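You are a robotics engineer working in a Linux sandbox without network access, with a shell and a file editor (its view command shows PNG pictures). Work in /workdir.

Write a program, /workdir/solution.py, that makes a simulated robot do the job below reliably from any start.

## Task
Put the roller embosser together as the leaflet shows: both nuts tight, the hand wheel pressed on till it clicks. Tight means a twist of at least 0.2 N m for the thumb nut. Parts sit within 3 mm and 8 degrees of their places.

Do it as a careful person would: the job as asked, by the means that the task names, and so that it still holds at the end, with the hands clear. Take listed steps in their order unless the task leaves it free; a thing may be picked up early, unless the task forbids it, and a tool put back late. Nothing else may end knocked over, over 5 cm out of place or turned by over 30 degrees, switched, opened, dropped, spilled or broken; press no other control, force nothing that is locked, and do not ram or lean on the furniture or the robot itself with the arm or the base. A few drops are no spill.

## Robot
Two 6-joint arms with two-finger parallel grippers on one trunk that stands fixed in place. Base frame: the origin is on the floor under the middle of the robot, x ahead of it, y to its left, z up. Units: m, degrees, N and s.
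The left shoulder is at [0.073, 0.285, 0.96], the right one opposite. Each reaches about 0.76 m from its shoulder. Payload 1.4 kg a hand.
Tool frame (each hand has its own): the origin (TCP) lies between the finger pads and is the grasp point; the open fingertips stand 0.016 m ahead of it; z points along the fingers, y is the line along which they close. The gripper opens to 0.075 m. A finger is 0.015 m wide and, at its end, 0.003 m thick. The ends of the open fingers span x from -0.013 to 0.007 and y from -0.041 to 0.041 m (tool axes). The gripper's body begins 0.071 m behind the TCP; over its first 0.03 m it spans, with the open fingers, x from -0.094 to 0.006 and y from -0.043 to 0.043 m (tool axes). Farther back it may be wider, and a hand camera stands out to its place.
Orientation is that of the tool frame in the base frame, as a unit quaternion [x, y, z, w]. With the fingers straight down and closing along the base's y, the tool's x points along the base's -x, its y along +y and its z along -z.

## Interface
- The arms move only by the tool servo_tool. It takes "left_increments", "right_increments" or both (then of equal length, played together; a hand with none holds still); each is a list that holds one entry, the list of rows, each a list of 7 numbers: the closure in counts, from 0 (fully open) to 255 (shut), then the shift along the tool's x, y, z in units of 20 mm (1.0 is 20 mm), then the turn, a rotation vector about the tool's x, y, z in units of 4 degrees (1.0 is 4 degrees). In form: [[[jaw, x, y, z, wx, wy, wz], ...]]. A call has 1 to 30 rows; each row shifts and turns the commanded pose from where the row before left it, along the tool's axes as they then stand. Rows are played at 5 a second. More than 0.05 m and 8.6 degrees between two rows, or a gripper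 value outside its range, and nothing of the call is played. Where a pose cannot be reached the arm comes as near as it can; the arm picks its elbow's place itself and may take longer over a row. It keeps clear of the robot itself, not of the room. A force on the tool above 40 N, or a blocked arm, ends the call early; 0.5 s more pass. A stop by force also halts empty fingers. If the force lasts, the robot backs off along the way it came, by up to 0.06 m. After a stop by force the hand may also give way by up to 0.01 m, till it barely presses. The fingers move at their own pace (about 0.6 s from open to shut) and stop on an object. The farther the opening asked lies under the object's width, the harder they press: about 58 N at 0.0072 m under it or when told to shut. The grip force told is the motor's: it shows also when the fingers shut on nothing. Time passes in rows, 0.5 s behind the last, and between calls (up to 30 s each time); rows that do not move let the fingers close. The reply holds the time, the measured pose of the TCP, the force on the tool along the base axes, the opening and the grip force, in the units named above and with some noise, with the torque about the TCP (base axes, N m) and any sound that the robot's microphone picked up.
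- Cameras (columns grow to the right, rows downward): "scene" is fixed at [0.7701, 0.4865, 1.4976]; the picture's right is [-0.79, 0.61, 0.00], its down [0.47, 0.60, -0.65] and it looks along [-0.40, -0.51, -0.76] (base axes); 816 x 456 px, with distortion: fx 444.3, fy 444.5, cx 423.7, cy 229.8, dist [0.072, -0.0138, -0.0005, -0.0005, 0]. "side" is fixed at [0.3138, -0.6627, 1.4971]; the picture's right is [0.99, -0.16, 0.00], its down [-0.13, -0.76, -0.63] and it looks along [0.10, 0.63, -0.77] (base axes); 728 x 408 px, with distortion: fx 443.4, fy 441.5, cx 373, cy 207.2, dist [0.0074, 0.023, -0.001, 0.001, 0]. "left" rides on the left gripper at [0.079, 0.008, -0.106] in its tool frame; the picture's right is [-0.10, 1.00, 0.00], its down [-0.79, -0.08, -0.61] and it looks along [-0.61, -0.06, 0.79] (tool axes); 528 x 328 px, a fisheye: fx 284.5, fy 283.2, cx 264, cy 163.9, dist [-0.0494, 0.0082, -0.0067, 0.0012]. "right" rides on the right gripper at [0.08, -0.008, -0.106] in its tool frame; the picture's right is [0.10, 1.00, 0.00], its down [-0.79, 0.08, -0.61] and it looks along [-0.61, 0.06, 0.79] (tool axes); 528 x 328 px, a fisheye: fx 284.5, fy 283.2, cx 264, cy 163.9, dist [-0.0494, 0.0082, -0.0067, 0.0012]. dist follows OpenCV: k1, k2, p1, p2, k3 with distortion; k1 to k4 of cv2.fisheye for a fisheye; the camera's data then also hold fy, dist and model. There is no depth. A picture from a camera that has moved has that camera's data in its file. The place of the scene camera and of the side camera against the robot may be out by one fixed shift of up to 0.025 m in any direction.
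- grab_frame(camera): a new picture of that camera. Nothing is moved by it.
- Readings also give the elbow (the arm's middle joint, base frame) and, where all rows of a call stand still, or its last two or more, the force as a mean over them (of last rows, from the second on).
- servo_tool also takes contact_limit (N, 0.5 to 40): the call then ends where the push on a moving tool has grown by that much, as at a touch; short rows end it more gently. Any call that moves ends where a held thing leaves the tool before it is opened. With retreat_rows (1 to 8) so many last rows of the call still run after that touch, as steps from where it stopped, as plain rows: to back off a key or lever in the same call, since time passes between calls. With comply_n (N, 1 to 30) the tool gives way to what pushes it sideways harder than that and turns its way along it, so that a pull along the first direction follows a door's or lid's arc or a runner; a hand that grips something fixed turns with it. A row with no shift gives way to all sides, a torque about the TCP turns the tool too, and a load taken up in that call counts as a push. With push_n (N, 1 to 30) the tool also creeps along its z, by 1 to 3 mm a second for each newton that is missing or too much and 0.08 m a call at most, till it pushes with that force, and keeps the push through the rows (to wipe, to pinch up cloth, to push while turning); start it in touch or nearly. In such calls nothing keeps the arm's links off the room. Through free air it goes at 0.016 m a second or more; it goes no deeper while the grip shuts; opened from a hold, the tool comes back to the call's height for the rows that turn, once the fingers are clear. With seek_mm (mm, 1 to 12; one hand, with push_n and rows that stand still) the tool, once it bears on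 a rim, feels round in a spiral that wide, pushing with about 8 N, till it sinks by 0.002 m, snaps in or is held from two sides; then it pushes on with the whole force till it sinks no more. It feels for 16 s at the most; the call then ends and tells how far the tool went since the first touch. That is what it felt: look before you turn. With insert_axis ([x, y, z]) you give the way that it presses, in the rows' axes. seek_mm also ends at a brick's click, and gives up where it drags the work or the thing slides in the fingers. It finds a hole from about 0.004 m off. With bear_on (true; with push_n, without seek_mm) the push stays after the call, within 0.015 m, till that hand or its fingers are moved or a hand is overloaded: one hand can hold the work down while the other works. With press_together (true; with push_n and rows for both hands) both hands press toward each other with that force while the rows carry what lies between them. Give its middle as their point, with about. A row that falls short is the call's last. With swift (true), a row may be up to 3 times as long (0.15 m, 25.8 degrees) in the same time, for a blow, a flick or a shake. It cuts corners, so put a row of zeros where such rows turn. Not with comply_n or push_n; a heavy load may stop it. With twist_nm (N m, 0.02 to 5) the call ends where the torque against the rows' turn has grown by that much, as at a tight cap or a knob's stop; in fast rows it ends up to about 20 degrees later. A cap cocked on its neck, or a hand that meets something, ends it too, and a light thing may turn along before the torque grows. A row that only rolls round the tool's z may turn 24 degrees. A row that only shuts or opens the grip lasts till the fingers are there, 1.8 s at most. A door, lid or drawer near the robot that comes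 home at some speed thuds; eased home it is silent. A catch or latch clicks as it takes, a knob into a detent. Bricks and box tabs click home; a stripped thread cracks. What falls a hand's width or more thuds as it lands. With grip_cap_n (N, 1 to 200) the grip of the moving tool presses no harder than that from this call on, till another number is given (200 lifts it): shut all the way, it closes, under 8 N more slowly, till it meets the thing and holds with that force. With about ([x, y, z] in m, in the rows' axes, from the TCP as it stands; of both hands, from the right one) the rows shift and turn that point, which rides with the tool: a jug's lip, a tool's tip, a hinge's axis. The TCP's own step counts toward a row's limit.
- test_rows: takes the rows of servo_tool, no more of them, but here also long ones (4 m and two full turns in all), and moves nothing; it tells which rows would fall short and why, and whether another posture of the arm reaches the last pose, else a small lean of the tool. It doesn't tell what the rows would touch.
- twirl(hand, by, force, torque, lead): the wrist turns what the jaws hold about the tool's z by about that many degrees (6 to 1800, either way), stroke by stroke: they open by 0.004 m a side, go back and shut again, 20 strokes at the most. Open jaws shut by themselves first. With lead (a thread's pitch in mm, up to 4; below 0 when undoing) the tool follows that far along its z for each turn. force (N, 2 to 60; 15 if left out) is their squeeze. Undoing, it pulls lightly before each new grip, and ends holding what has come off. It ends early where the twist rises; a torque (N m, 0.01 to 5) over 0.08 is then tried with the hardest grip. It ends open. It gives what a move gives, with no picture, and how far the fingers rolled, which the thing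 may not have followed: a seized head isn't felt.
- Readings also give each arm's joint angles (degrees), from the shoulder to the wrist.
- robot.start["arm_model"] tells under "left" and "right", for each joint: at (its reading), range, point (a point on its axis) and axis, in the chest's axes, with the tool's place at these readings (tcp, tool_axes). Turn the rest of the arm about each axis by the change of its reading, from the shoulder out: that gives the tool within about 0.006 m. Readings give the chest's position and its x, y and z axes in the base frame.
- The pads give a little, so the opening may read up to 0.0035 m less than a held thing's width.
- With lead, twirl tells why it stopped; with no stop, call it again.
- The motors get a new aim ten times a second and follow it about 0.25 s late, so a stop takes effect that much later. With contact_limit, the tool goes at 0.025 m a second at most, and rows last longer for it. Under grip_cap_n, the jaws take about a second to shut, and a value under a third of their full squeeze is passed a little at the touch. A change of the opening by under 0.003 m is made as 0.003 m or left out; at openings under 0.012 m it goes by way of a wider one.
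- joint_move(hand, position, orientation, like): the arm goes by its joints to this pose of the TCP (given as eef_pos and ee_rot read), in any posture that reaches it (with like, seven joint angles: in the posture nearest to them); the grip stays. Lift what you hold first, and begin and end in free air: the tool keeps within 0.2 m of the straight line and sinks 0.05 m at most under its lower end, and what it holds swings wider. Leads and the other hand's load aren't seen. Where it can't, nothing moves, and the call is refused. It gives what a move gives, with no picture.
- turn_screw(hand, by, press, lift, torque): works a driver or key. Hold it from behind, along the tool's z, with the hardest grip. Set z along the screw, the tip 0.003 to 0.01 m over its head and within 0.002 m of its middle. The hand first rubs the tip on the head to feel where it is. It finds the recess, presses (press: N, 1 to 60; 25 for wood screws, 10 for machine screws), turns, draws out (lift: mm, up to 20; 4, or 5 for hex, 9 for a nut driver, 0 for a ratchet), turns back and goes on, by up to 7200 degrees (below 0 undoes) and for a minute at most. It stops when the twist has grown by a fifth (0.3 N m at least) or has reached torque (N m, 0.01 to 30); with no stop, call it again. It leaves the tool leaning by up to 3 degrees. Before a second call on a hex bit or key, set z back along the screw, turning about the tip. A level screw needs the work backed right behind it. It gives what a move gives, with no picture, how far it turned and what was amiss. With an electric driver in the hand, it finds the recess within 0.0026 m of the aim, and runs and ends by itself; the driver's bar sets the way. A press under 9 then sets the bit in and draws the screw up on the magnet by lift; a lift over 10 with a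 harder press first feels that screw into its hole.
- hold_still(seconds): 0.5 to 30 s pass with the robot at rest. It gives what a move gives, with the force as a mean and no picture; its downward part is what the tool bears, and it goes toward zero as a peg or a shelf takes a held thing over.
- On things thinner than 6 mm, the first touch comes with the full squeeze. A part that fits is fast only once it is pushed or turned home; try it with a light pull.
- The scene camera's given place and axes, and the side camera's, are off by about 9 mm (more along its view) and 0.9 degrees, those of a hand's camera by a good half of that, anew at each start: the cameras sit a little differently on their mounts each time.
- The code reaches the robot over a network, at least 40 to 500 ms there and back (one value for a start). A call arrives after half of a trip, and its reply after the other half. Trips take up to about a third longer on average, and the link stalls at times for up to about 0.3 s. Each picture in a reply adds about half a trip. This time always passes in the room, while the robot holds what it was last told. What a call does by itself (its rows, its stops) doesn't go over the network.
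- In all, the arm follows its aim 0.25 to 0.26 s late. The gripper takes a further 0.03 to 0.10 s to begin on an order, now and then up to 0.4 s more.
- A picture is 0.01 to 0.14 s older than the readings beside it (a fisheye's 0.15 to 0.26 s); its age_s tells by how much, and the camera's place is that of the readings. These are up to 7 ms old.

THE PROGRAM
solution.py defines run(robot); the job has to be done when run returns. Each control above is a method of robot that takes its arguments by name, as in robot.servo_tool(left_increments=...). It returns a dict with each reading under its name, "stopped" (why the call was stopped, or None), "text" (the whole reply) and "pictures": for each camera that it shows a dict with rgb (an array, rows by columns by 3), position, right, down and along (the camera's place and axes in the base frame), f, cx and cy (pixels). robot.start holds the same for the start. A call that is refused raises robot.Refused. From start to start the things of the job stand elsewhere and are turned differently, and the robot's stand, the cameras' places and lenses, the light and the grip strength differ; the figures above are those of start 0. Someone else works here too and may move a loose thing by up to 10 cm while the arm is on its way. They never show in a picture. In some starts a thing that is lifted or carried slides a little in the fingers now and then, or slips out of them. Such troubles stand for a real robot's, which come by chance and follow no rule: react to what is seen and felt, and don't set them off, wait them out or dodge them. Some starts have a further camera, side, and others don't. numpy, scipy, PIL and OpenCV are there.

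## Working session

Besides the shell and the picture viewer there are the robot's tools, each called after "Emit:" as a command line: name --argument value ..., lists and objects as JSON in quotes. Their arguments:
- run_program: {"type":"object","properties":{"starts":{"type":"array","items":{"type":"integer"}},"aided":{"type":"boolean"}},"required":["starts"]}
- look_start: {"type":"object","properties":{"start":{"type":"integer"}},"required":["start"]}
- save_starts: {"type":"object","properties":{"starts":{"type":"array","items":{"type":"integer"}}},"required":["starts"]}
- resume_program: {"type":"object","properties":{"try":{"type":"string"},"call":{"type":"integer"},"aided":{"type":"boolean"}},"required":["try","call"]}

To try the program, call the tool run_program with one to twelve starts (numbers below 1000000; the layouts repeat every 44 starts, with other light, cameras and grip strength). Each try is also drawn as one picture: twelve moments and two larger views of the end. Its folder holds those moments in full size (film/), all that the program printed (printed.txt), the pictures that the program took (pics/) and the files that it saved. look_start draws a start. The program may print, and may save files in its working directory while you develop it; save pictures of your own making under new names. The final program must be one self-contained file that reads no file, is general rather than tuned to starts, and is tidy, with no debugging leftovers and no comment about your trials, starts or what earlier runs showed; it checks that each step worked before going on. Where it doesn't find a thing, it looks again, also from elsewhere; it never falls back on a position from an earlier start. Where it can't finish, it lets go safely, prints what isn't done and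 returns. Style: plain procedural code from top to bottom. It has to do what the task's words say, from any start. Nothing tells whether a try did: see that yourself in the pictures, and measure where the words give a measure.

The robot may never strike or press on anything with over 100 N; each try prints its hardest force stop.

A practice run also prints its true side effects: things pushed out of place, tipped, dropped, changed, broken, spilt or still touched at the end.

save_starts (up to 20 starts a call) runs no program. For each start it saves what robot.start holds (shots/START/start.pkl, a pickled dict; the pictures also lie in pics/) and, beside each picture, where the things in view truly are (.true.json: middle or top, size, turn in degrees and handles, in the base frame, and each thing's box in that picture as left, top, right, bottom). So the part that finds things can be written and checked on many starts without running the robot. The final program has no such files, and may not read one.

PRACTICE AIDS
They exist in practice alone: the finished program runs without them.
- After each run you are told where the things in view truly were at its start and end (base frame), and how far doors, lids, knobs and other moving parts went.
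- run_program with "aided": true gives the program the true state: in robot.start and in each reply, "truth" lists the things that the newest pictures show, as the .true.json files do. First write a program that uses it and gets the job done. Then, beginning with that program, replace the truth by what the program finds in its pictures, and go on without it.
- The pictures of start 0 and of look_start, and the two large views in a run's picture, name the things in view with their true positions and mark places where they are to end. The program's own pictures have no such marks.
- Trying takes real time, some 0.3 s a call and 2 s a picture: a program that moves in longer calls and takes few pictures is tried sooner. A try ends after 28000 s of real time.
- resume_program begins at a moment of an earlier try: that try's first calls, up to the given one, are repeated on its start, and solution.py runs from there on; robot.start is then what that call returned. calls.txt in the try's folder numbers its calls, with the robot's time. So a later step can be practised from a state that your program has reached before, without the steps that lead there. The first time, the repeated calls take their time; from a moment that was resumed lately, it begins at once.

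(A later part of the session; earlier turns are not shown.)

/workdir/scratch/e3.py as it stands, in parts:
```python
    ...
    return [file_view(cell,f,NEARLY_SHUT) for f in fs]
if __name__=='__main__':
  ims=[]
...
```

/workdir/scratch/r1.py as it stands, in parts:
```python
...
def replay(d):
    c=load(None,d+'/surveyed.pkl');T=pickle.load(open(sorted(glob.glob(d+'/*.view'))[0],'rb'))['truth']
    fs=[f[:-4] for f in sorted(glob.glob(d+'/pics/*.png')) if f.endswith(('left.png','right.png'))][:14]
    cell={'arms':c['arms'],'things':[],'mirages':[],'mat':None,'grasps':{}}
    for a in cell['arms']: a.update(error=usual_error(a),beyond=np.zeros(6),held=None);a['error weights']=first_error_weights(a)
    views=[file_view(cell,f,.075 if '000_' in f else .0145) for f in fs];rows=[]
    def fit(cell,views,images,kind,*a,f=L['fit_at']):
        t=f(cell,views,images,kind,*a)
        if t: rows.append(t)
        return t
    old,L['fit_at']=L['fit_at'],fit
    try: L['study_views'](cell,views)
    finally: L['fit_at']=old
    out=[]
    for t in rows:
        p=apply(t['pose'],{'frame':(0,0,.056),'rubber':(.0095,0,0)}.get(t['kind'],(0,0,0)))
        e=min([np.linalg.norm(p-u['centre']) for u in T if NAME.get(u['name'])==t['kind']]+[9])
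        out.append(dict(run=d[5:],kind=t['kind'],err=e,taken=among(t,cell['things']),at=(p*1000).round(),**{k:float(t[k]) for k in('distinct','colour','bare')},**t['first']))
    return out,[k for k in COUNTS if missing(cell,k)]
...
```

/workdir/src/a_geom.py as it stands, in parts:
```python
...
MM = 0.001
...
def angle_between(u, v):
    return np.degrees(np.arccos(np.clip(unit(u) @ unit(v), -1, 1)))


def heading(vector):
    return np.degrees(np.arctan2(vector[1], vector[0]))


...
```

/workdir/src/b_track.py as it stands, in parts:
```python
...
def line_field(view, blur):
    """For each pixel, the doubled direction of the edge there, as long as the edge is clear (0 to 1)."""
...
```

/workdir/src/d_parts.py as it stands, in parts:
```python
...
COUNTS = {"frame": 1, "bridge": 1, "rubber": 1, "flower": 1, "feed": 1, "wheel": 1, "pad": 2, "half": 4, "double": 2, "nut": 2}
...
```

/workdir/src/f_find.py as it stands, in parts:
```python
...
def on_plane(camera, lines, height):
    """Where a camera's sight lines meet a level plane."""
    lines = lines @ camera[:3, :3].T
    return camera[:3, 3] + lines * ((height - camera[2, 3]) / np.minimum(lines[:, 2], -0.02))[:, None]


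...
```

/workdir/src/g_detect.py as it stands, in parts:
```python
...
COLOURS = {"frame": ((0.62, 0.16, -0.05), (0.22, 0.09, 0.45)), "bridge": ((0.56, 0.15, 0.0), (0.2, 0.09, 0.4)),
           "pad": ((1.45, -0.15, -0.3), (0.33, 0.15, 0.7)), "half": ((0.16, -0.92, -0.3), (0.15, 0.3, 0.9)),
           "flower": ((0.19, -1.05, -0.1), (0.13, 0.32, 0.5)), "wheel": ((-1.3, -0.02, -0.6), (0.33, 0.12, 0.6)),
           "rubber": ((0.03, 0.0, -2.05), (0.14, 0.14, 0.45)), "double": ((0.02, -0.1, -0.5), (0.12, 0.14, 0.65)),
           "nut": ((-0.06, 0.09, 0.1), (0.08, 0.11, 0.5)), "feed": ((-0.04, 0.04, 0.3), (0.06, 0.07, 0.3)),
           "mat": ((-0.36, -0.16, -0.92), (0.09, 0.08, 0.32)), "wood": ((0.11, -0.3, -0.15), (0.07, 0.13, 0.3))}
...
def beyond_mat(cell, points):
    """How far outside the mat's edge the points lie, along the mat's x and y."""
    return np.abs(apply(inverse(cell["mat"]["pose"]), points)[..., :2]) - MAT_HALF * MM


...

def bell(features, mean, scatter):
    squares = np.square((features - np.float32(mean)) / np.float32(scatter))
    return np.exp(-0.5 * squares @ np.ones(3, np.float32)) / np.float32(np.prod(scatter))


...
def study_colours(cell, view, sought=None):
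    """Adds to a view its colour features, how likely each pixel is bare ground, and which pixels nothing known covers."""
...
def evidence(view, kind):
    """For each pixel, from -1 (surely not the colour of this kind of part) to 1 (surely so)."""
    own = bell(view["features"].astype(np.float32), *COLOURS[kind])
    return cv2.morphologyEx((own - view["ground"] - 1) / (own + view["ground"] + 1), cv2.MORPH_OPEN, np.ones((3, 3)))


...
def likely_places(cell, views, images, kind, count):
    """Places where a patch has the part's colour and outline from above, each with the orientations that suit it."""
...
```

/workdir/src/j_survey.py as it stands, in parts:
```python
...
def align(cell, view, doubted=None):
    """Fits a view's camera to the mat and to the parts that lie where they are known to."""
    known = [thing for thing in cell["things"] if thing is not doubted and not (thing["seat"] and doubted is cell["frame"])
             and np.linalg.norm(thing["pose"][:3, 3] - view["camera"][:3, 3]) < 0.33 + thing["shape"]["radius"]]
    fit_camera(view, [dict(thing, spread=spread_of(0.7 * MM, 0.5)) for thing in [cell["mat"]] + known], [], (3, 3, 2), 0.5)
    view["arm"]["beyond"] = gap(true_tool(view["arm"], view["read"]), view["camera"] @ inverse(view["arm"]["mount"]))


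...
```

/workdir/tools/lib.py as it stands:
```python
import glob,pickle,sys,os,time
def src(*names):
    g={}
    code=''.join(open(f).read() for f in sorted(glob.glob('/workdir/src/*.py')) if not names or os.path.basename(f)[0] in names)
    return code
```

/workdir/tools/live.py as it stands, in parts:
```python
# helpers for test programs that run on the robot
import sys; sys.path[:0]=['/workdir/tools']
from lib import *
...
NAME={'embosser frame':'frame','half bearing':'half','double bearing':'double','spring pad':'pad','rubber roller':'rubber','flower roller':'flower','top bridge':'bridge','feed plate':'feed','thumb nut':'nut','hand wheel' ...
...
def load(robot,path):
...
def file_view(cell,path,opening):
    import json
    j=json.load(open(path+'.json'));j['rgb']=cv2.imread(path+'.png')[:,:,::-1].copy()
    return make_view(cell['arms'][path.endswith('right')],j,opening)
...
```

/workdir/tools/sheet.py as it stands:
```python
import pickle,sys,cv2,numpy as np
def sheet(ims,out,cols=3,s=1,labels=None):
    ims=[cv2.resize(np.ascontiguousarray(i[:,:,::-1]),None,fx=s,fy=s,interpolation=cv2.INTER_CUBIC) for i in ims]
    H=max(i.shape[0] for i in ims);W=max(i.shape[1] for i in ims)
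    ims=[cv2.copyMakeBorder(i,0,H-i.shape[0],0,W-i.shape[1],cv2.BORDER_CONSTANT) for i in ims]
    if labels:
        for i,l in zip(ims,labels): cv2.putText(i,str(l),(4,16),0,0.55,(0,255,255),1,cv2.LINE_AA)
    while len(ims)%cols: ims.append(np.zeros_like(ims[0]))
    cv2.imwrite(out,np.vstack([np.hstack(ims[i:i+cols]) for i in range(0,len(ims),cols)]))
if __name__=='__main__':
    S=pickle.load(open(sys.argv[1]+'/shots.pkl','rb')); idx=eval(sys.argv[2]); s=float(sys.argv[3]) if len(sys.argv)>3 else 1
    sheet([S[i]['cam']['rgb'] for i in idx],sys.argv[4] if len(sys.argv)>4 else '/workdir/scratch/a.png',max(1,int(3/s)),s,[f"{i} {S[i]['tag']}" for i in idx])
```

```bash
cd /workdir; cat src/f_find.py; grep -n "def line_field" -A22 src/*.py; grep -n "def edge_images" -A22 src/*.py; grep -n "def match_edges" -A25 src/*.py
```

```text
# ---------------------------------------------------------------- finding the mat

TABLE_GUESS = 0.75
CAMERA_SPREAD = spread_of(1.2 * MM, 0.3)


def on_plane(camera, lines, height):
    """Where a camera's sight lines meet a level plane."""
    lines = lines @ camera[:3, :3].T
    return camera[:3, 3] + lines * ((height - camera[2, 3]) / np.minimum(lines[:, 2], -0.02))[:, None]


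def balanced(view):
    """The picture's colours as shares of the table top's."""
    return cv2.GaussianBlur(view["rgb"], (0, 0), 0.9) / view["arm"]["white"].astype(np.float32)


def looks_green(colours):
    red, green, blue = np.moveaxis(colours, -1, 0)
    return (green > 1.15 * red) & (red > 0.42 * green) & (blue < 1.05 * green) & (green > 0.13) & (green < 0.65)


def table_samples(view):
    """A grid of pixels that may show the table, with their colours."""
    rows, columns = view["rgb"].shape[:2]
    pixels = np.stack(np.meshgrid(np.arange(2, columns, 3), np.arange(2, rows, 3)), -1).reshape(-1, 2)
    x, y, _ = on_plane(view["camera"], sight_lines(view["lens"], pixels), TABLE_GUESS).T
    pixels = pixels[(x > 0.08) & (x < 0.85) & (np.abs(y) < 0.75)]
    return pixels, cv2.GaussianBlur(view["rgb"], (0, 0), 1.0)[pixels[:, 1], pixels[:, 0]].astype(float)


def find_white(arm, views):
    """Takes the table top as this camera's white; where it is overexposed, goes by the mat."""
    colours = np.vstack([table_samples(view)[1] for view in views])
    least = colours.min(1)
    pale = (least > 0.45 * colours.max(1)) & (least > 0.5 * np.percentile(least, 95)) & (colours[:, 1] > 0.7 * colours[:, 0])
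    white = np.median(colours[pale], axis=0)
    green = looks_green(colours / white)
    if white.max() > 240 and green.sum() > 100:
        white = np.maximum(white, np.median(colours[green], axis=0) / (0.27, 0.40, 0.345))
    arm["white"] = white


def find_mat(views):
    """A first pose of the mat and first tilts of the hands: green has to lie on the mat, and bare table beside it."""
    rng, groups = np.random.default_rng(0), []
    for view in views:
        pixels, colours = table_samples(view)
        colours = colours / view["arm"]["white"]
        mask = cv2.morphologyEx(looks_green(balanced(view)).astype(np.uint8), cv2.MORPH_OPEN, np.ones((5, 5)))
        green = mask[pixels[:, 1], pixels[:, 0]] > 0
        bare = (colours.min(1) > 0.65) & (colours.max(1) < 1.2 * colours.min(1))
        if green.sum() > 100:
            chosen = np.r_[rng.permutation(np.flatnonzero(green))[:900], rng.permutation(np.flatnonzero(bare))[:900]]
            groups.append((view, sight_lines(view["lens"], pixels[chosen]), np.where(green[chosen], 1.0, -0.5)))
    if not groups:
        return None
    arms = list({view["arm"]["hand"]: view["arm"] for view in views}.values())
    inner = (MAT_HALF - MAT_RIM / 2) * MM

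    def misfit(values, softness):
        for k, arm in enumerate(arms):
            arm["error"] = usual_error(arm, values[4 + 3 * k:7 + 3 * k])
        found = [values[4:] / 0.05, [(values[2] - TABLE_GUESS) / 0.03]]
        for view, lines, signs in groups:
            points = (on_plane(expected_camera(view), lines, values[2]) - values[:3]) @ spin(values[3] * Z)
            wrong = np.maximum((np.abs(points[:, :2]) - inner).max(1) * np.sign(signs), 0) / softness
            found.append(np.abs(signs) * wrong / np.sqrt(1 + wrong ** 2))
        return np.concatenate(found)

    middle = np.vstack([on_plane(view["camera"], lines[signs > 0], TABLE_GUESS) for view, lines, signs in groups])
    values = np.r_[np.percentile(middle[:, :2], (3, 97), axis=0).mean(0), TABLE_GUESS, np.zeros(1 + 3 * len(arms))]
    for softness in (0.04, 0.015, 0.006):
        values = least_squares(misfit, values, args=(softness,), x_scale=0.01, max_nfev=8, ftol=1e-3).x
    misfit(values, 1)
    for view in views:
        view["camera"] = expected_camera(view)
    return make_thing("mat", pose(spin(values[3] * Z), values[:3]), spread_of(0.03, (0.001, 0.001, 5)))


def align_with_mat(views, mat, arms):
    """Fits the mat, the cameras and the arms' errors to the edge of the green, in pictures that show no other edge near it."""
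    reds = [np.clip(balanced(view)[:, :, :1], 0.3, 0.7) for view in views]
    plain = [dict(view, **edge_images((255 * np.dstack([red] * 3)).astype(np.uint8))) for view, red in zip(views, reds)]
    for spread in (spread_of(4 * MM, 1.5), spread_of(3 * MM, 0.8)):
        for view in plain:
            view["camera"] = expected_camera(view)
            search_camera(view, [mat], [], spread)
        for arm in arms:
            arm["error"] = usual_error(arm)
        adjust(plain, [mat], (4, 7, 6, 5, 4, 3, 3), [], CAMERA_SPREAD, arms)
    for view, fitted in zip(views, plain):
        view["camera"] = fitted["camera"]
src/b_track.py:63:def line_field(view, blur):
src/b_track.py-64-    """For each pixel, the doubled direction of the edge there, as long as the edge is clear (0 to 1)."""
src/b_track.py-65-    if view["lines"] is None:
src/b_track.py-66-        scaled = view["gradients"] * view["gain"][:, :, None]
src/b_track.py-67-        dx, dy = scaled[:, :, :3], scaled[:, :, 3:]
src/b_track.py-68-        xx, yy, xy = (dx * dx).sum(2), (dy * dy).sum(2), (dx * dy).sum(2)
src/b_track.py-69-        view["lines"] = np.dstack([xx - yy, 2 * xy]) / (xx + yy + 12)[:, :, None]
src/b_track.py-70-    return cv2.GaussianBlur(view["lines"], (0, 0), blur)
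src/b_track.py-71-
src/b_track.py-72-
src/b_track.py-73-def drawn_edges(view, in_camera, points, tangents, step):
src/b_track.py-74-    """Edge points as a view shows them: places in the camera's frame, pixels, normals and lengths in pixels."""
src/b_track.py-75-    points, tangents = apply(in_camera, points), tangents @ in_camera[:3, :3].T
src/b_track.py-76-    pixels, slope = project(view["lens"], points, True)
src/b_track.py-77-    along = np.einsum("nij,nj->ni", slope, tangents)
src/b_track.py-78-    length = np.linalg.norm(along, axis=1)
src/b_track.py-79-    keep = in_picture(view, pixels) & (length * np.linalg.norm(points, axis=1) > 0.15 * view["lens"]["f"]) & (points[:, 2] > 0.01)
src/b_track.py-80-    normals = unit(along[keep][:, ::-1] * [1, -1])
src/b_track.py-81-    return {"points": points[keep], "pixels": pixels[keep], "normals": normals, "length": np.minimum(length[keep] * step, 4.0),
src/b_track.py-82-            "drift": slope[keep], "slope": np.einsum("ni,nij->nj", normals, slope[keep])}
src/b_track.py-83-
src/b_track.py-84-
src/b_track.py-85-def match_edges(view, edges, reach):
src/b_track.py:48:def edge_images(rgb):
src/b_track.py-49-    """A picture's colour gradients, and the gain that brings their grain to the size 1."""
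src/b_track.py-50-    light = rgb.astype(np.float32) / 255
src/b_track.py-51-    smooth = cv2.GaussianBlur(light ** 1.35, (0, 0), 0.7)
src/b_track.py-52-    gradients = np.dstack([cv2.Scharr(smooth, -1, 1, 0), cv2.Scharr(smooth, -1, 0, 1)])
src/b_track.py-53-    gain = (cv2.GaussianBlur(light.max(2), (0, 0), 1.5) + 0.05) ** -0.85
src/b_track.py-54-    grain = max(np.median((np.linalg.norm(gradients, axis=2) * gain)[light.max(2) >= min(0.15, light.max())]), 0.2)
src/b_track.py-55-    return {"gradients": (gradients * 2000).astype(np.int16), "gain": gain / grain / 2000, "lines": None}
src/b_track.py-56-
src/b_track.py-57-
src/b_track.py-58-def given_pose(picture):
src/b_track.py-59-    axes = np.array([picture["right"], picture["down"], picture["along"]]).T
src/b_track.py-60-    return pose(Rotation.from_matrix(axes).as_matrix(), picture["position"])
src/b_track.py-61-
src/b_track.py-62-
src/b_track.py-63-def line_field(view, blur):
src/b_track.py-64-    """For each pixel, the doubled direction of the edge there, as long as the edge is clear (0 to 1)."""
src/b_track.py-65-    if view["lines"] is None:
src/b_track.py-66-        scaled = view["gradients"] * view["gain"][:, :, None]
src/b_track.py-67-        dx, dy = scaled[:, :, :3], scaled[:, :, 3:]
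src/b_track.py-68-        xx, yy, xy = (dx * dx).sum(2), (dy * dy).sum(2), (dx * dy).sum(2)
src/b_track.py-69-        view["lines"] = np.dstack([xx - yy, 2 * xy]) / (xx + yy + 12)[:, :, None]
src/b_track.py-70-    return cv2.GaussianBlur(view["lines"], (0, 0), blur)
src/b_track.py:85:def match_edges(view, edges, reach):
src/b_track.py-86-    """For each edge point, how far along its normal the picture's edge lies (pixels), and how sure that is."""
src/b_track.py-87-    offsets = np.arange(-reach - 1, reach + 1.01, 0.5)
src/b_track.py-88-    normals = edges["normals"][:, None, :]
src/b_track.py-89-    places = edges["pixels"][:, None, :] + offsets[:, None] * normals
src/b_track.py-90-    aside = 0.6 * normals[..., ::-1] * [1, -1]
src/b_track.py-91-    gradients = sample(view["gradients"], places + aside) / np.float32(2) + sample(view["gradients"], places - aside) / np.float32(2)
src/b_track.py-92-    dx, dy = gradients[..., :3], gradients[..., 3:]
src/b_track.py-93-    nx, ny = normals[..., :1].astype(np.float32), normals[..., 1:].astype(np.float32)
src/b_track.py-94-    across, along = np.linalg.norm(dx * nx + dy * ny, axis=2), np.linalg.norm(dx * ny - dy * nx, axis=2)
src/b_track.py-95-    left, middle, right = across[:, :-2], across[:, 1:-1], across[:, 2:]
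src/b_track.py-96-    strength = middle * sample(view["gain"], places[:, 1:-1])
src/b_track.py-97-    peak = (middle >= left) & (middle > right) & (middle > 1.8 * along[:, 1:-1]) & (strength > 1.3)
src/b_track.py-98-    sure = peak * strength ** 2 / (strength ** 2 + 16)
src/b_track.py-99-    best = np.argmax(sure * np.exp(-0.5 * (offsets[1:-1] / (0.6 * reach)) ** 2), axis=1)
src/b_track.py-100-    pick = np.arange(len(best)), best
src/b_track.py-101-    bend = np.minimum(left[pick] - 2 * middle[pick] + right[pick], -1e-6)
src/b_track.py-102-    return offsets[1:-1][best] + np.clip(0.25 * (left[pick] - right[pick]) / bend, -0.3, 0.3), sure[pick]
```

```bash
cd /workdir; export OMP_NUM_THREADS=1 OPENBLAS_NUM_THREADS=1; time python scratch/s2.py 044_start924 search137 double .665 -.282 .76 160 192
```

```text
missing 1 mirages []
[336.  64. 738.] off 477 at [326.17  55.52 747.47] tilt 90 sup 0.25 dist 0.08 bare 0.38 col -0.09 seen 891 ok False
[ 594. -329.  747.] off 85 at [ 579.78 -322.29  763.13] tilt 90 sup 0.26 dist 0.00 bare 0.70 col -0.58 seen 614 ok False
[ 522. -333.  747.] off 151 at [ 521.81 -313.53  763.26] tilt 90 sup 0.16 dist 0.02 bare 0.71 col -0.60 seen 688 ok False
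[320.  48. 738.] off 477 at [334.32  34.58 768.91] tilt 90 sup 0.19 dist -0.04 bare 0.25 col -0.53 seen 584 ok False
[ 570. -329.  747.] off 106 at [ 586.04 -309.1   762.79] tilt 90 sup 0.24 dist 0.01 bare 0.41 col -0.18 seen 486 ok False
[ 643. -273.  747.] off 24 at [ 662.38 -286.43  758.36] tilt 21 sup 0.52 dist 0.18 bare 0.76 col -0.80 seen 860 ok True
[ 462. -389.  738.] off 229 at [ 465.2  -396.43  752.46] tilt 90 sup 0.28 dist -0.01 bare 0.71 col -0.22 seen 1012 ok False
[449. 232. 747.] off 557 at [470.   226.47 763.04] tilt 90 sup 0.17 dist 0.00 bare 0.11 col -0.18 seen 840 ok False
AT TRUTH [ 166.39 -276.51   12.85] at [ 662.41 -286.94  758.75] tilt 22 sup 0.49 dist 0.12 bare 0.77 col -0.79 seen 859 ok True ['183_right', '179_right', '185_right']
overlaps []
real	0m7.431s
user	0m7.252s
sys	0m0.164s
```

```bash
cd /workdir; export OMP_NUM_THREADS=1 OPENBLAS_NUM_THREADS=1; cat > scratch/r3.py <<'EOF'
# rank of the true places of pale parts under variants of the evidence
import sys,glob,os; sys.path[:0]=['/workdir/tools']
import live
from live import *
live.log=lambda *a:None
def variant(view,kind,k,blur,floor):
    own=bell(view["features"].astype(np.float32),*COLOURS[kind])
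    busy=cv2.GaussianBlur(np.linalg.norm(line_field(view,.8),axis=2),(0,0),blur)
    ground=view['ground']*np.exp(-k*np.maximum(busy-floor,0))
    return cv2.morphologyEx((own-ground-1)/(own+ground+1),cv2.MORPH_OPEN,np.ones((3,3)))
VAR=[(0,2,0),(10,2.5,.1),(20,2.5,.1),(20,4,.15),(30,3,.2)]
def ranks(cell,views,kind,P):
    out=[]
    for v in VAR:
        L=likely_places(cell,views,[variant(w,kind,*v) for w in views],kind,14)
        out.append([next((k for k,(p,_) in enumerate(L) if np.linalg.norm((p-q)[:2])<(.028 if kind=='double' else .014)),99) for q in P])
    return out
if __name__=='__main__':
  for d in sys.argv[1:]:
    cell=load(None,d+'/surveyed.pkl');T=pickle.load(open(sorted(glob.glob(d+'/*.view'))[0],'rb'))['truth']
    fs=[f[:-4] for f in sorted(glob.glob(d+'/pics/*.png')) if f.endswith(('left.png','right.png'))][:14]
    views=[file_view(cell,f,.075 if '000_' in f else .0145) for f in fs]
    for v in views: align(cell,v)
    all_=cell['things'];cell.pop('frame');res=[]
    for kind in('nut','double'):
        cell['things']=[t for t in all_ if t['kind'] not in ((kind,'double') if list(COUNTS).index('double')>list(COUNTS).index(kind) else (kind,))]
        for v in views: study_colours(cell,v)
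        res.append(ranks(cell,views,kind,[np.array(u['centre']) for u in T if NAME.get(u['name'])==kind]))
    print(d[5:],repr(res),flush=True)
EOF
grep -n "^COUNTS" -A2 src/*.py
(python scratch/r3.py $(sed -n '1~2p' scratch/surveys.txt) > scratch/r3a.txt & python scratch/r3.py $(sed -n '2~2p' scratch/surveys.txt) > scratch/r3b.txt; wait)
cat > scratch/r4.py <<'EOF'
import numpy as np
rows=[(l.split()[0],eval(l.split(' ',1)[1])) for f in 'ab' for l in open(f'scratch/r3{f}.txt')]
for k,kind in enumerate(('nut','double')):
    print(kind)
    for v in range(len(rows[0][1][0])):
        r=np.array([x for _,res in rows for x in res[k][v]]);print('  ',v,[(int((r>=t).sum())) for t in(2,3,5,7,10,99)])
    for n,res in rows:
        if max(max(x+[0]) for x in res[k])>=5: print('     ',n,res[k])
EOF
python scratch/r4.py
```

```text
src/d_parts.py:65:COUNTS = {"frame": 1, "bridge": 1, "rubber": 1, "flower": 1, "feed": 1, "wheel": 1, "pad": 2, "half": 4, "double": 2, "nut": 2}
src/d_parts.py-66-
src/d_parts.py-67-# Cross sections of a finger: z, the x of its back edge, its thickness. Its front lies at x = 6.
nut
   0 [4, 2, 2, 2, 2, 2]
   1 [8, 7, 5, 5, 4, 3]
   2 [24, 17, 13, 8, 7, 3]
   3 [20, 15, 8, 7, 5, 4]
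   4 [20, 16, 12, 8, 5, 3]
      039_start593 [[0, 1], [0, 99], [0, 13], [0, 6], [0, 11]]
      040_start621 [[0, 2], [0, 1], [0, 13], [0, 1], [0, 1]]
      040_start652 [[2, 0], [99, 0], [99, 0], [99, 0], [99, 0]]
      041_start708 [[0, 1], [0, 1], [0, 4], [0, 4], [0, 5]]
      041_start730 [[0, 1], [0, 4], [1, 6], [1, 4], [1, 4]]
      041_start732 [[1, 0], [1, 0], [1, 0], [10, 0], [1, 0]]
      044_start924 [[1, 0], [1, 0], [10, 0], [99, 0], [10, 0]]
      044_start929 [[0, 99], [0, 13], [0, 99], [0, 99], [0, 99]]
      036_start322 [[1, 0], [1, 0], [2, 0], [2, 0], [1, 8]]
      036_start86 [[0, 1], [0, 4], [0, 5], [0, 7], [0, 8]]
      039_start583 [[99, 0], [99, 0], [13, 0], [99, 0], [99, 0]]
      040_start646 [[1, 0], [2, 0], [5, 0], [4, 0], [5, 0]]
      040_start653 [[1, 0], [1, 0], [7, 0], [4, 0], [5, 0]]
      041_start710 [[0, 1], [0, 1], [0, 5], [0, 3], [0, 5]]
      041_start731 [[1, 0], [1, 0], [5, 0], [3, 0], [2, 0]]
      044_start966 [[0, 1], [0, 9], [0, 99], [0, 8], [0, 9]]
double
   0 [15, 8, 2, 2, 2, 2]
   1 [20, 16, 11, 6, 4, 3]
   2 [27, 20, 15, 13, 12, 9]
   3 [23, 17, 15, 14, 11, 10]
   4 [27, 18, 15, 13, 11, 10]
      036_start270 [[3, 0], [99, 0], [99, 0], [99, 0], [99, 0]]
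      036_start469 [[1, 0], [1, 0], [4, 0], [4, 0], [5, 0]]
      039_start593 [[1, 0], [4, 0], [10, 0], [11, 0], [7, 0]]
      040_start650 [[99, 1], [99, 0], [99, 0], [99, 0], [99, 0]]
      041_start719 [[2, 0], [4, 0], [13, 0], [99, 0], [99, 0]]
      041_start732 [[1, 0], [7, 0], [99, 2], [99, 1], [99, 3]]
      044_start924 [[99, 0], [1, 0], [1, 0], [1, 0], [1, 0]]
      044_start934 [[0, 1], [0, 2], [0, 5], [0, 4], [0, 2]]
      036_start152 [[1, 0], [1, 0], [8, 0], [9, 0], [8, 0]]
      036_start248 [[1, 0], [6, 0], [99, 0], [99, 0], [99, 0]]
      036_start420 [[1, 2], [3, 1], [6, 0], [6, 0], [6, 0]]
      036_start517 [[2, 0], [11, 0], [99, 0], [99, 1], [99, 1]]
      039_start581 [[0, 1], [5, 1], [99, 0], [99, 0], [99, 0]]
      039_start587 [[1, 0], [6, 0], [99, 0], [99, 0], [99, 0]]
      041_start710 [[3, 0], [99, 0], [99, 0], [99, 0], [99, 0]]
      041_start724 [[2, 0], [6, 0], [10, 0], [8, 0], [10, 0]]
      044_start933 [[1, 0], [8, 0], [99, 0], [99, 0], [99, 0]]
      044_start935 [[3, 0], [6, 0], [1, 4], [1, 7], [1, 2]]
```

```bash
cd /workdir; export OMP_NUM_THREADS=1 OPENBLAS_NUM_THREADS=1; python - <<'EOF'
import pickle,glob,numpy as np
for d in ['039_start583','044_start929','040_start621','040_start653','040_start650']:
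    T=pickle.load(open(sorted(glob.glob(f'runs/{d}/*.view'))[0],'rb'))['truth']
    print(d,[(u['name'],np.round(u['centre'],3).tolist()) for u in T if 'nut' in u['name'] or 'double' in u['name']])
EOF
cat scratch/s1.py | head -20
```

```text
039_start583 [('double bearing', [0.289, -0.084, 0.755]), ('double bearing', [0.483, -0.292, 0.764]), ('thumb nut', [0.344, -0.345, 0.745]), ('thumb nut', [0.417, -0.354, 0.745])]
044_start929 [('double bearing', [0.342, 0.194, 0.764]), ('double bearing', [0.423, -0.305, 0.755]), ('thumb nut', [0.489, -0.236, 0.754]), ('thumb nut', [0.583, -0.314, 0.745])]
040_start621 [('double bearing', [0.342, 0.194, 0.764]), ('double bearing', [0.423, -0.305, 0.755]), ('thumb nut', [0.489, -0.236, 0.754]), ('thumb nut', [0.583, -0.314, 0.745])]
040_start653 [('double bearing', [0.483, -0.373, 0.755]), ('double bearing', [0.439, -0.315, 0.755]), ('thumb nut', [0.618, -0.293, 0.745]), ('thumb nut', [0.523, -0.197, 0.754])]
040_start650 [('double bearing', [0.383, 0.074, 0.764]), ('double bearing', [0.538, -0.29, 0.764]), ('thumb nut', [0.491, -0.254, 0.754]), ('thumb nut', [0.562, -0.359, 0.754])]
# crops of a run's pictures round a true place. usage: s1.py RUN pkl x y z from to [n]
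import sys,glob,os; sys.path[:0]=['/workdir/tools']
from live import *
run,pk=sys.argv[1:3];P=np.array(sys.argv[3:6],float);a,b=map(int,sys.argv[6:8]);N=int(sys.argv[8]) if len(sys.argv)>8 else 12
cell=load(None,f'runs/{run}/{pk}.pkl');out=[]
for f in sorted(glob.glob(f'runs/{run}/pics/*.png')):
    n=os.path.basename(f)[:-4]
    if n.endswith(('left','right')) and a<=int(n.split('_')[0])<=b:
        v=file_view(cell,f[:-4],.014);l=apply(inverse(v['camera']),P[None]);u=project(v['lens'],l)
        if in_picture(v,u,10)[0] and not hidden(v,P[None],[])[0]:
            im=cv2.getRectSubPix(cv2.resize((255*(v['rgb']/255)**.7).astype(np.uint8),None,fx=4,fy=4,interpolation=cv2.INTER_CUBIC),(400,400),tuple(map(float,u[0]*4)))
            cv2.putText(im,'%s %.2f'%(n,np.linalg.norm(l)),(5,20),0,.7,(255,0,255),2);out.append((np.linalg.norm(l),im))
out=[o[1] for o in sorted(out,key=lambda o:o[0])[:N]]
while len(out)%4: out.append(out[0]*0)
cv2.imwrite('scratch/v.png',np.vstack([np.hstack(out[k:k+4]) for k in range(0,len(out),4)])[:,:,::-1])
```

```bash
cd /workdir; export OMP_NUM_THREADS=1 OPENBLAS_NUM_THREADS=1; python scratch/s1.py 044_start929 surveyed .583 -.314 .745 0 30 4; cp scratch/v.png scratch/v1.png; python scratch/s1.py 039_start583 surveyed .344 -.345 .745 0 30 4; cp scratch/v.png scratch/v2.png; python -c "
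import cv2,numpy as np
cv2.imwrite('scratch/v.png',np.vstack([cv2.imread('scratch/v1.png'),cv2.imread('scratch/v2.png')]))"
```

```text
(no output)
```

View /workdir/scratch/v.png

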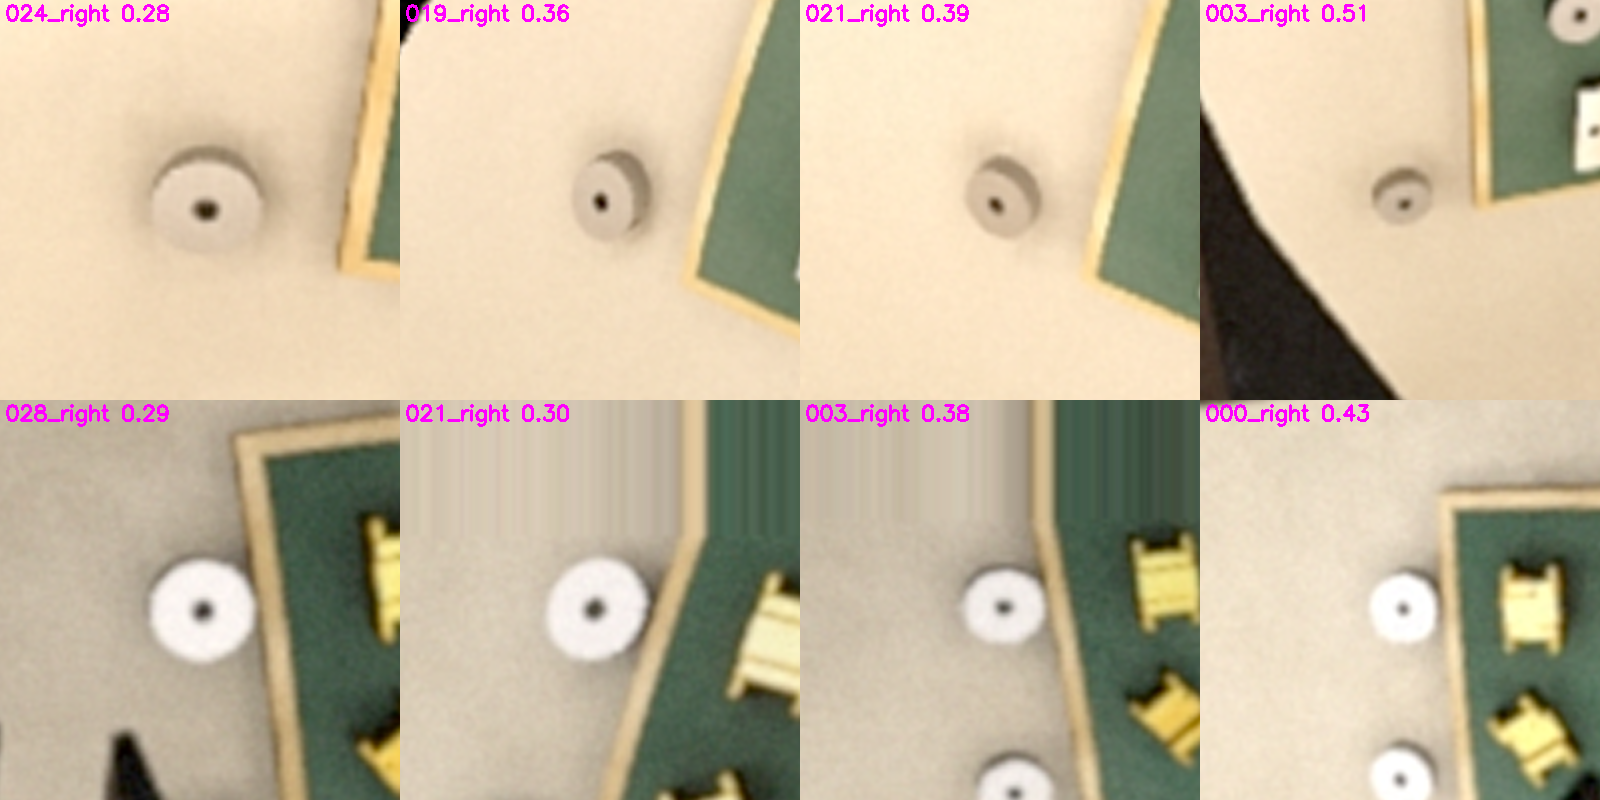

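```bash
cd /workdir; export OMP_NUM_THREADS=1 OPENBLAS_NUM_THREADS=1; cat > scratch/r3.py <<'EOF'
# rank of the true places of pale parts off the mat under variants of the evidence
import sys,glob,os; sys.path[:0]=['/workdir/tools']
import live
from live import *
live.log=lambda *a:None
def variant(cell,view,kind,k,blur,floor,margin):
    if k==0: return evidence(view,kind)
    own=bell(view["features"].astype(np.float32),*COLOURS[kind])
    rows,columns=own.shape
    g=on_plane(view["camera"],view["rays"],cell["mat"]["pose"][2,3])
    outside=cv2.resize(beyond_mat(cell,g).max(1).reshape(view['open'].shape),(columns,rows))
    e=np.linalg.norm(line_field(view,.8),axis=2)*(outside>margin*MM)*(cv2.resize(cv2.erode(view['open'],np.ones((3,3))),(columns,rows))>.99)
    if blur<0: busy=cv2.morphologyEx(e,cv2.MORPH_CLOSE,cv2.getStructuringElement(cv2.MORPH_ELLIPSE,(-blur,-blur)))
    else: busy=cv2.GaussianBlur(e,(0,0),blur)
    return np.float32((k*(busy-floor)).clip(0,2)*(own>1)-1)
VAR=[(0,2,0,0),(8,2.5,.05,5),(8,4,.05,5),(4,-15,.1,5),(4,-25,.1,5),(4,-25,.1,10)]
def ranks(cell,views,kind,P):
    out=[]
    for v in VAR:
        L=likely_places(cell,views,[variant(cell,w,kind,*v) for w in views],kind,14)
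        out.append([next((k for k,(p,_) in enumerate(L) if np.linalg.norm((p-q)[:2])<(.028 if kind=='double' else .014)),99) for q in P])
    return out
if __name__=='__main__':
  for d in sys.argv[1:]:
    cell=load(None,d+'/surveyed.pkl');T=pickle.load(open(sorted(glob.glob(d+'/*.view'))[0],'rb'))['truth']
    P={kind:[np.array(u['centre']) for u in T if NAME.get(u['name'])==kind and beyond_mat(cell,np.array(u['centre'])).max()>0] for kind in('nut','double')}
    if not P['nut']+P['double']: continue
    fs=[f[:-4] for f in sorted(glob.glob(d+'/pics/*.png')) if f.endswith(('left.png','right.png'))][:14]
    views=[file_view(cell,f,.075 if '000_' in f else .0145) for f in fs]
    for v in views: align(cell,v)
    all_=cell['things'];cell.pop('frame');res=[]
    for kind in('nut','double'):
        cell['things']=[t for t in all_ if t['kind']!=kind or beyond_mat(cell,t['pose'][:3,3]).max()<-.004]
        for v in views: study_colours(cell,v)
        res.append(ranks(cell,views,kind,P[kind]) if P[kind] else [[]]*len(VAR))
    print(d[5:],repr(res),flush=True)
EOF
(python scratch/r3.py $(sed -n '1~2p' scratch/surveys.txt) > scratch/r3a.txt & python scratch/r3.py $(sed -n '2~2p' scratch/surveys.txt) > scratch/r3b.txt; wait)
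python scratch/r4.py; cat scratch/r3a.txt scratch/r3b.txt | wc -l
```

```text
nut
   0 [2, 2, 2, 2, 2, 2]
   1 [16, 13, 12, 11, 11, 11]
   2 [17, 13, 10, 10, 9, 8]
   3 [6, 4, 4, 4, 4, 4]
   4 [5, 5, 5, 5, 5, 5]
   5 [6, 5, 5, 5, 5, 5]
      036_start176 [[0], [99], [12], [0], [0], [0]]
      039_start593 [[0], [99], [99], [99], [99], [99]]
      040_start652 [[1], [99], [99], [0], [0], [0]]
      041_start704 [[0], [99], [9], [2], [99], [99]]
      041_start730 [[0], [99], [3], [2], [1], [1]]
      041_start732 [[0], [99], [99], [0], [0], [0]]
      044_start924 [[0], [99], [99], [99], [99], [99]]
      044_start929 [[99], [1], [2], [1], [0], [0]]
      036_start248 [[0], [99], [99], [0], [0], [0]]
      036_start322 [[1, 0], [5, 1], [3, 0], [1, 0], [0, 1], [1, 0]]
      036_start86 [[0], [99], [99], [0], [0], [0]]
      039_start583 [[99, 0], [99, 0], [99, 0], [99, 0], [99, 0], [99, 0]]
      044_start966 [[0], [99], [99], [99], [99], [99]]
double
   0 [9, 3, 1, 1, 1, 1]
   1 [16, 12, 8, 6, 4, 3]
   2 [16, 13, 10, 5, 4, 4]
   3 [11, 8, 5, 5, 4, 3]
   4 [16, 15, 14, 13, 11, 10]
   5 [11, 8, 7, 7, 6, 4]
      036_start104 [[2], [7], [5], [1], [1], [1]]
      036_start270 [[3, 0], [6, 1], [6, 0], [3, 0], [99, 0], [10, 0]]
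      036_start569 [[1, 0], [2, 0], [3, 0], [1, 0], [5, 0], [1, 0]]
      040_start624 [[0], [1], [1], [4], [99], [2]]
      041_start719 [[1], [99], [99], [99], [99], [99]]
      044_start924 [[99, 0], [2, 0], [2, 0], [1, 0], [1, 0], [1, 0]]
      044_start932 [[1], [0], [0], [0], [99], [4]]
      044_start965 [[0, 1], [3, 0], [3, 0], [1, 0], [99, 0], [1, 0]]
      036_start152 [[0], [99], [99], [99], [99], [99]]
      039_start581 [[0, 1], [9, 0], [99, 0], [9, 0], [99, 0], [99, 0]]
      039_start583 [[2], [1], [1], [1], [7], [1]]
      039_start587 [[0], [99], [99], [99], [99], [99]]
      040_start653 [[1, 0], [1, 4], [1, 5], [1, 2], [1, 2], [1, 2]]
      041_start710 [[3, 0], [5, 0], [5, 0], [2, 0], [99, 0], [9, 0]]
      041_start724 [[1], [3], [6], [3], [7], [0]]
      044_start933 [[1, 0], [11, 0], [7, 0], [12, 0], [11, 0], [10, 0]]
      044_start935 [[2], [1], [1], [0], [99], [0]]
55
```

```bash
cd /workdir; cat > scratch/r5.py <<'EOF'
import pickle,sys,numpy as np
R=[r for f in sys.argv[1:] for r in pickle.load(open(f,'rb'))]
LS={"frame": 0.27, "bridge": 0.36, "rubber": 0.23, "flower": 0.22, "feed": 0.36, "wheel": 0.33,"pad": 0.33, "half": 0.33, "double": 0.38, "nut": 0.52}
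for k in LS:
    t=sorted((round(r['support']+r['distinct']-LS[k],2),round(r['support'],2),round(r['distinct'],2)) for r in R if r['kind']==k and r['err']<.012)
    f=sorted((round(r['support']+r['distinct']-LS[k],2),round(r['support'],2),round(r['distinct'],2),round(r['err'],3)) for r in R if r['kind']==k and r['err']>.012)
    print(k,t[:5],'|',f[-7:])
EOF
python scratch/r5.py scratch/r_old0.pkl scratch/r_old1.pkl | sed 's/np.float64//g'
```

```text
frame [((0.4), (0.44), 0.23), ((0.42), (0.46), 0.23), ((0.46), (0.49), 0.24), ((0.49), (0.49), 0.27), ((0.5), (0.5), 0.27)] | []
bridge [((0.2), (0.45), 0.12), ((0.34), (0.5), 0.2), ((0.37), (0.53), 0.21), ((0.46), (0.62), 0.2), ((0.52), (0.57), 0.31)] | []
rubber [((0.15), (0.29), 0.09), ((0.21), (0.33), 0.11), ((0.21), (0.34), 0.1), ((0.22), (0.32), 0.13), ((0.23), (0.36), 0.1)] | []
flower [((0.31), (0.37), 0.16), ((0.32), (0.38), 0.17), ((0.32), (0.39), 0.15), ((0.33), (0.4), 0.15), ((0.34), (0.39), 0.17)] | []
feed [((0.28), (0.48), 0.16), ((0.28), (0.49), 0.15), ((0.31), (0.5), 0.17), ((0.32), (0.48), 0.21), ((0.33), (0.5), 0.19)] | []
wheel [((0.25), (0.45), 0.13), ((0.38), (0.47), 0.23), ((0.39), (0.48), 0.24), ((0.46), (0.49), 0.29), ((0.48), (0.53), 0.28)] | []
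pad [((0.19), (0.39), 0.13), ((0.21), (0.38), 0.16), ((0.24), (0.39), 0.19), ((0.24), (0.41), 0.16), ((0.27), (0.42), 0.19)] | []
half [((-0.33), (0.05), -0.05), ((-0.17), (0.17), -0.01), ((0.14), (0.34), 0.13), ((0.19), (0.37), 0.16), ((0.21), (0.41), 0.14)] | [((-0.34), (0.09), -0.1, (0.016)), ((-0.31), (0.05), -0.03, (0.012)), ((-0.3), (0.07), -0.03, (0.012)), ((-0.05), (0.23), 0.05, (0.017)), ((0.01), (0.28), 0.06, (0.153))]
double [((0.12), (0.38), 0.12), ((0.13), (0.45), 0.06), ((0.15), (0.38), 0.16), ((0.16), (0.4), 0.13), ((0.18), (0.36), 0.2)] | [((0.06), (0.38), 0.06, (0.019)), ((0.07), (0.31), 0.14, (0.038)), ((0.09), (0.37), 0.1, (0.018)), ((0.11), (0.4), 0.09, (0.57)), ((0.11), (0.41), 0.07, (0.019)), ((0.15), (0.39), 0.14, (0.122)), ((0.51), (0.58), 0.31, (0.077))]
nut [((-0.05), (0.32), 0.15), ((-0.02), (0.34), 0.15), ((0.04), (0.39), 0.17), ((0.34), (0.52), 0.35), ((0.39), (0.6), 0.31)] | [((-0.27), (0.26), -0.01, (0.145)), ((-0.25), (0.27), -0.0, (0.352)), ((-0.23), (0.22), 0.07, (0.636)), ((-0.23), (0.27), 0.02, (0.159)), ((-0.04), (0.37), 0.11, (0.546)), ((-0.01), (0.35), 0.16, (0.262)), ((0.05), (0.37), 0.2, (0.271))]
```

```bash
cd /workdir; cat tools/ev.sh; ls runs/044_start934/*.pkl | tr '\n' ' '; tools/ev.sh 044_start934 'SEAT 12' 40 200
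```

```text
#!/bin/bash
# ev.sh DIR FROM_PATTERN [N]
grep -v '   r[0-9]' runs/$1/log.txt | grep -v ' lag \|stops so far\|SAVED' | awk "/$2/,0" | head -${3:-60} | cut -c1-${4:-165}
runs/044_start934/nut373.pkl runs/044_start934/nut402.pkl runs/044_start934/placed.pkl runs/044_start934/room609.pkl runs/044_start934/room739.pkl runs/044_start934/s0.pkl runs/044_start934/s1.pkl runs/044_start934/s10.pkl runs/044_start934/s11.pkl runs/044_start934/s2.pkl runs/044_start934/s3.pkl runs/044_start934/s4.pkl runs/044_start934/s5.pkl runs/044_start934/s6.pkl runs/044_start934/s7.pkl runs/044_start934/s8.pkl runs/044_start934/s9.pkl runs/044_start934/search458.pkl runs/044_start934/search484.pkl runs/044_start934/search588.pkl runs/044_start934/search609.pkl runs/044_start934/search717.pkl runs/044_start934/surveyed.pkl [446] ==== SEAT 12 thumb nut t=732
[446] PLAN nut t=732 cpu 1.7 right cost 44 moves 1 rise 0.0 open 45 w 26 skew 12
[448] hover True 0.84 [-0.89  1.8  -0.78 -0.    0.01  0.62] match 0.61 beyond [ 4.69  0.2   5.93  0.02 -0.48 -0.03]
[456] take False w 45.4 False
[456] PLAN nut t=749 cpu 4.0 right cost 74 moves 1 rise 0.0 open 40 w 26 skew 0
[458] hover False 0.14 [ 15.25  12.07   8.3  -63.59 -63.71  -1.89] match 0.54 beyond [-6.38 -1.13 -3.64 -0.39  1.04  0.16]
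[458] FORGET nut [ 600.86 -121.59  760.18]
[458] SEARCH nut [ 0.6  -0.12  0.75] t=755
[484] SEARCHED nut 0 t=795 [(array([366., 136., 751.]), 90)] true [(array([ 611., -120.,  754.]), 0)]
[484] PLAN nut t=795 cpu 24.0 None
[484] FORGET nut [365.6  136.02 751.19]
[484] SEARCH nut [0.37 0.14 0.75] t=795
[588] SEARCHED nut 1 t=997 [(array([477., -28., 853.]), 0)] true []
[588] SEARCH nut None t=997
[609] SEARCHED nut 0 t=1028 [(array([366., 134., 751.]), 90)] true [(array([ 611., -120.,  754.]), 0), (array([476., -26., 855.]), 0)]
[609] PLAN nut t=1028 cpu 25.2 None
[609] MAKE ROOM
[609] PLAN nut t=1028 cpu 24.7 None
[609] FORGET nut [365.97 133.67 751.21]
[609] SEARCH nut [0.37 0.13 0.75] t=1028
[717] SEARCHED nut 1 t=1250 [(array([477., -28., 853.]), 0)] true []
[717] SEARCH nut None t=1250
[739] SEARCHED nut 0 t=1283 [(array([366., 133., 751.]), 90)] true [(array([ 611., -120.,  754.]), 0), (array([476., -26., 855.]), 0)]
[739] PLAN nut t=1283 cpu 24.6 None
[739] FRAME AT [433.09  38.96 746.92] 121.07196638168388 t=1283
[739] PLAN nut t=1283 cpu 23.8 None
[739] MAKE ROOM
[739] PLAN nut t=1283 cpu 24.3 None
[740] END t=1315 cpu 256
```

```bash
cd /workdir; export OMP_NUM_THREADS=1 OPENBLAS_NUM_THREADS=1; grep -n '^\[4\(4[6-9]\|5[0-8]\)\]' runs/044_start934/log.txt | cut -c1-220; ls runs/044_start934/pics | grep '^4[45]'; python - <<'EOF'
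import sys; sys.path[:0]=['tools']
from live import *
for n in ('s11','search458'):
    c=load(None,f'runs/044_start934/{n}.pkl')
    for t in c['things']:
        if t['kind'] in('nut','feed') and not t['seat']: print(n,t['kind'],(t['pose'][:3,3]*1000).round(1),round(heading(t['pose'][:3,0]),1),round(angle_between(t['pose'][:3,2],Z),1))
import glob
for f in sorted(glob.glob('runs/044_start934/*.view')):
    T=pickle.load(open(f,'rb'))['truth'];r=[(u['name'],np.round(np.array(u['centre'])*1000,1).tolist(),u.get('turn_deg',u.get('turn'))) for u in T if u['name'] in('feed plate','thumb nut') and u['centre'][0]>.55]
    if '44' in f[-12:] or '45' in f[-12:] or '000' in f: print(f[-16:],r)
EOF
```

```text
381:[446] look F0.58 [0.43 0.98 0.42]
382:[446] CHECK true [(array([-0.1,  0.3,  0. ]), 0)]
383:[446]   fit True 0.42 c0.50 [ 0.11  0.22  1.28 -0.11  0.    0.  ]
384:[446]   fit False 0.11 c0.60 [-0.03  0.25 11.79 -0.05 -0.01  0.  ]
385:[446] SAVED s11
386:[446] ==== SEAT 12 thumb nut t=732
387:[446] PLAN nut t=732 cpu 1.7 right cost 44 moves 1 rise 0.0 open 45 w 26 skew 12
388:[448] hover True 0.84 [-0.89  1.8  -0.78 -0.    0.01  0.62] match 0.61 beyond [ 4.69  0.2   5.93  0.02 -0.48 -0.03]
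389:[456] take False w 45.4 False
390:[456] PLAN nut t=749 cpu 4.0 right cost 74 moves 1 rise 0.0 open 40 w 26 skew 0
391:[458] hover False 0.14 [ 15.25  12.07   8.3  -63.59 -63.71  -1.89] match 0.54 beyond [-6.38 -1.13 -3.64 -0.39  1.04  0.16]
392:[458] FORGET nut [ 600.86 -121.59  760.18]
393:[458] SEARCH nut [ 0.6  -0.12  0.75] t=755
394:[458] SAVED search458
443_right.json
443_right.png
445_right.json
445_right.png
447_right.json
447_right.png
449_right.json
449_right.png
s11 feed [ 641.5 -158.8  760.9] 90.7 0.3
s11 nut [ 586.5 -135.5  752.7] 0.6 0.0
search458 feed [ 641.5 -158.8  760.9] 90.7 0.3
```

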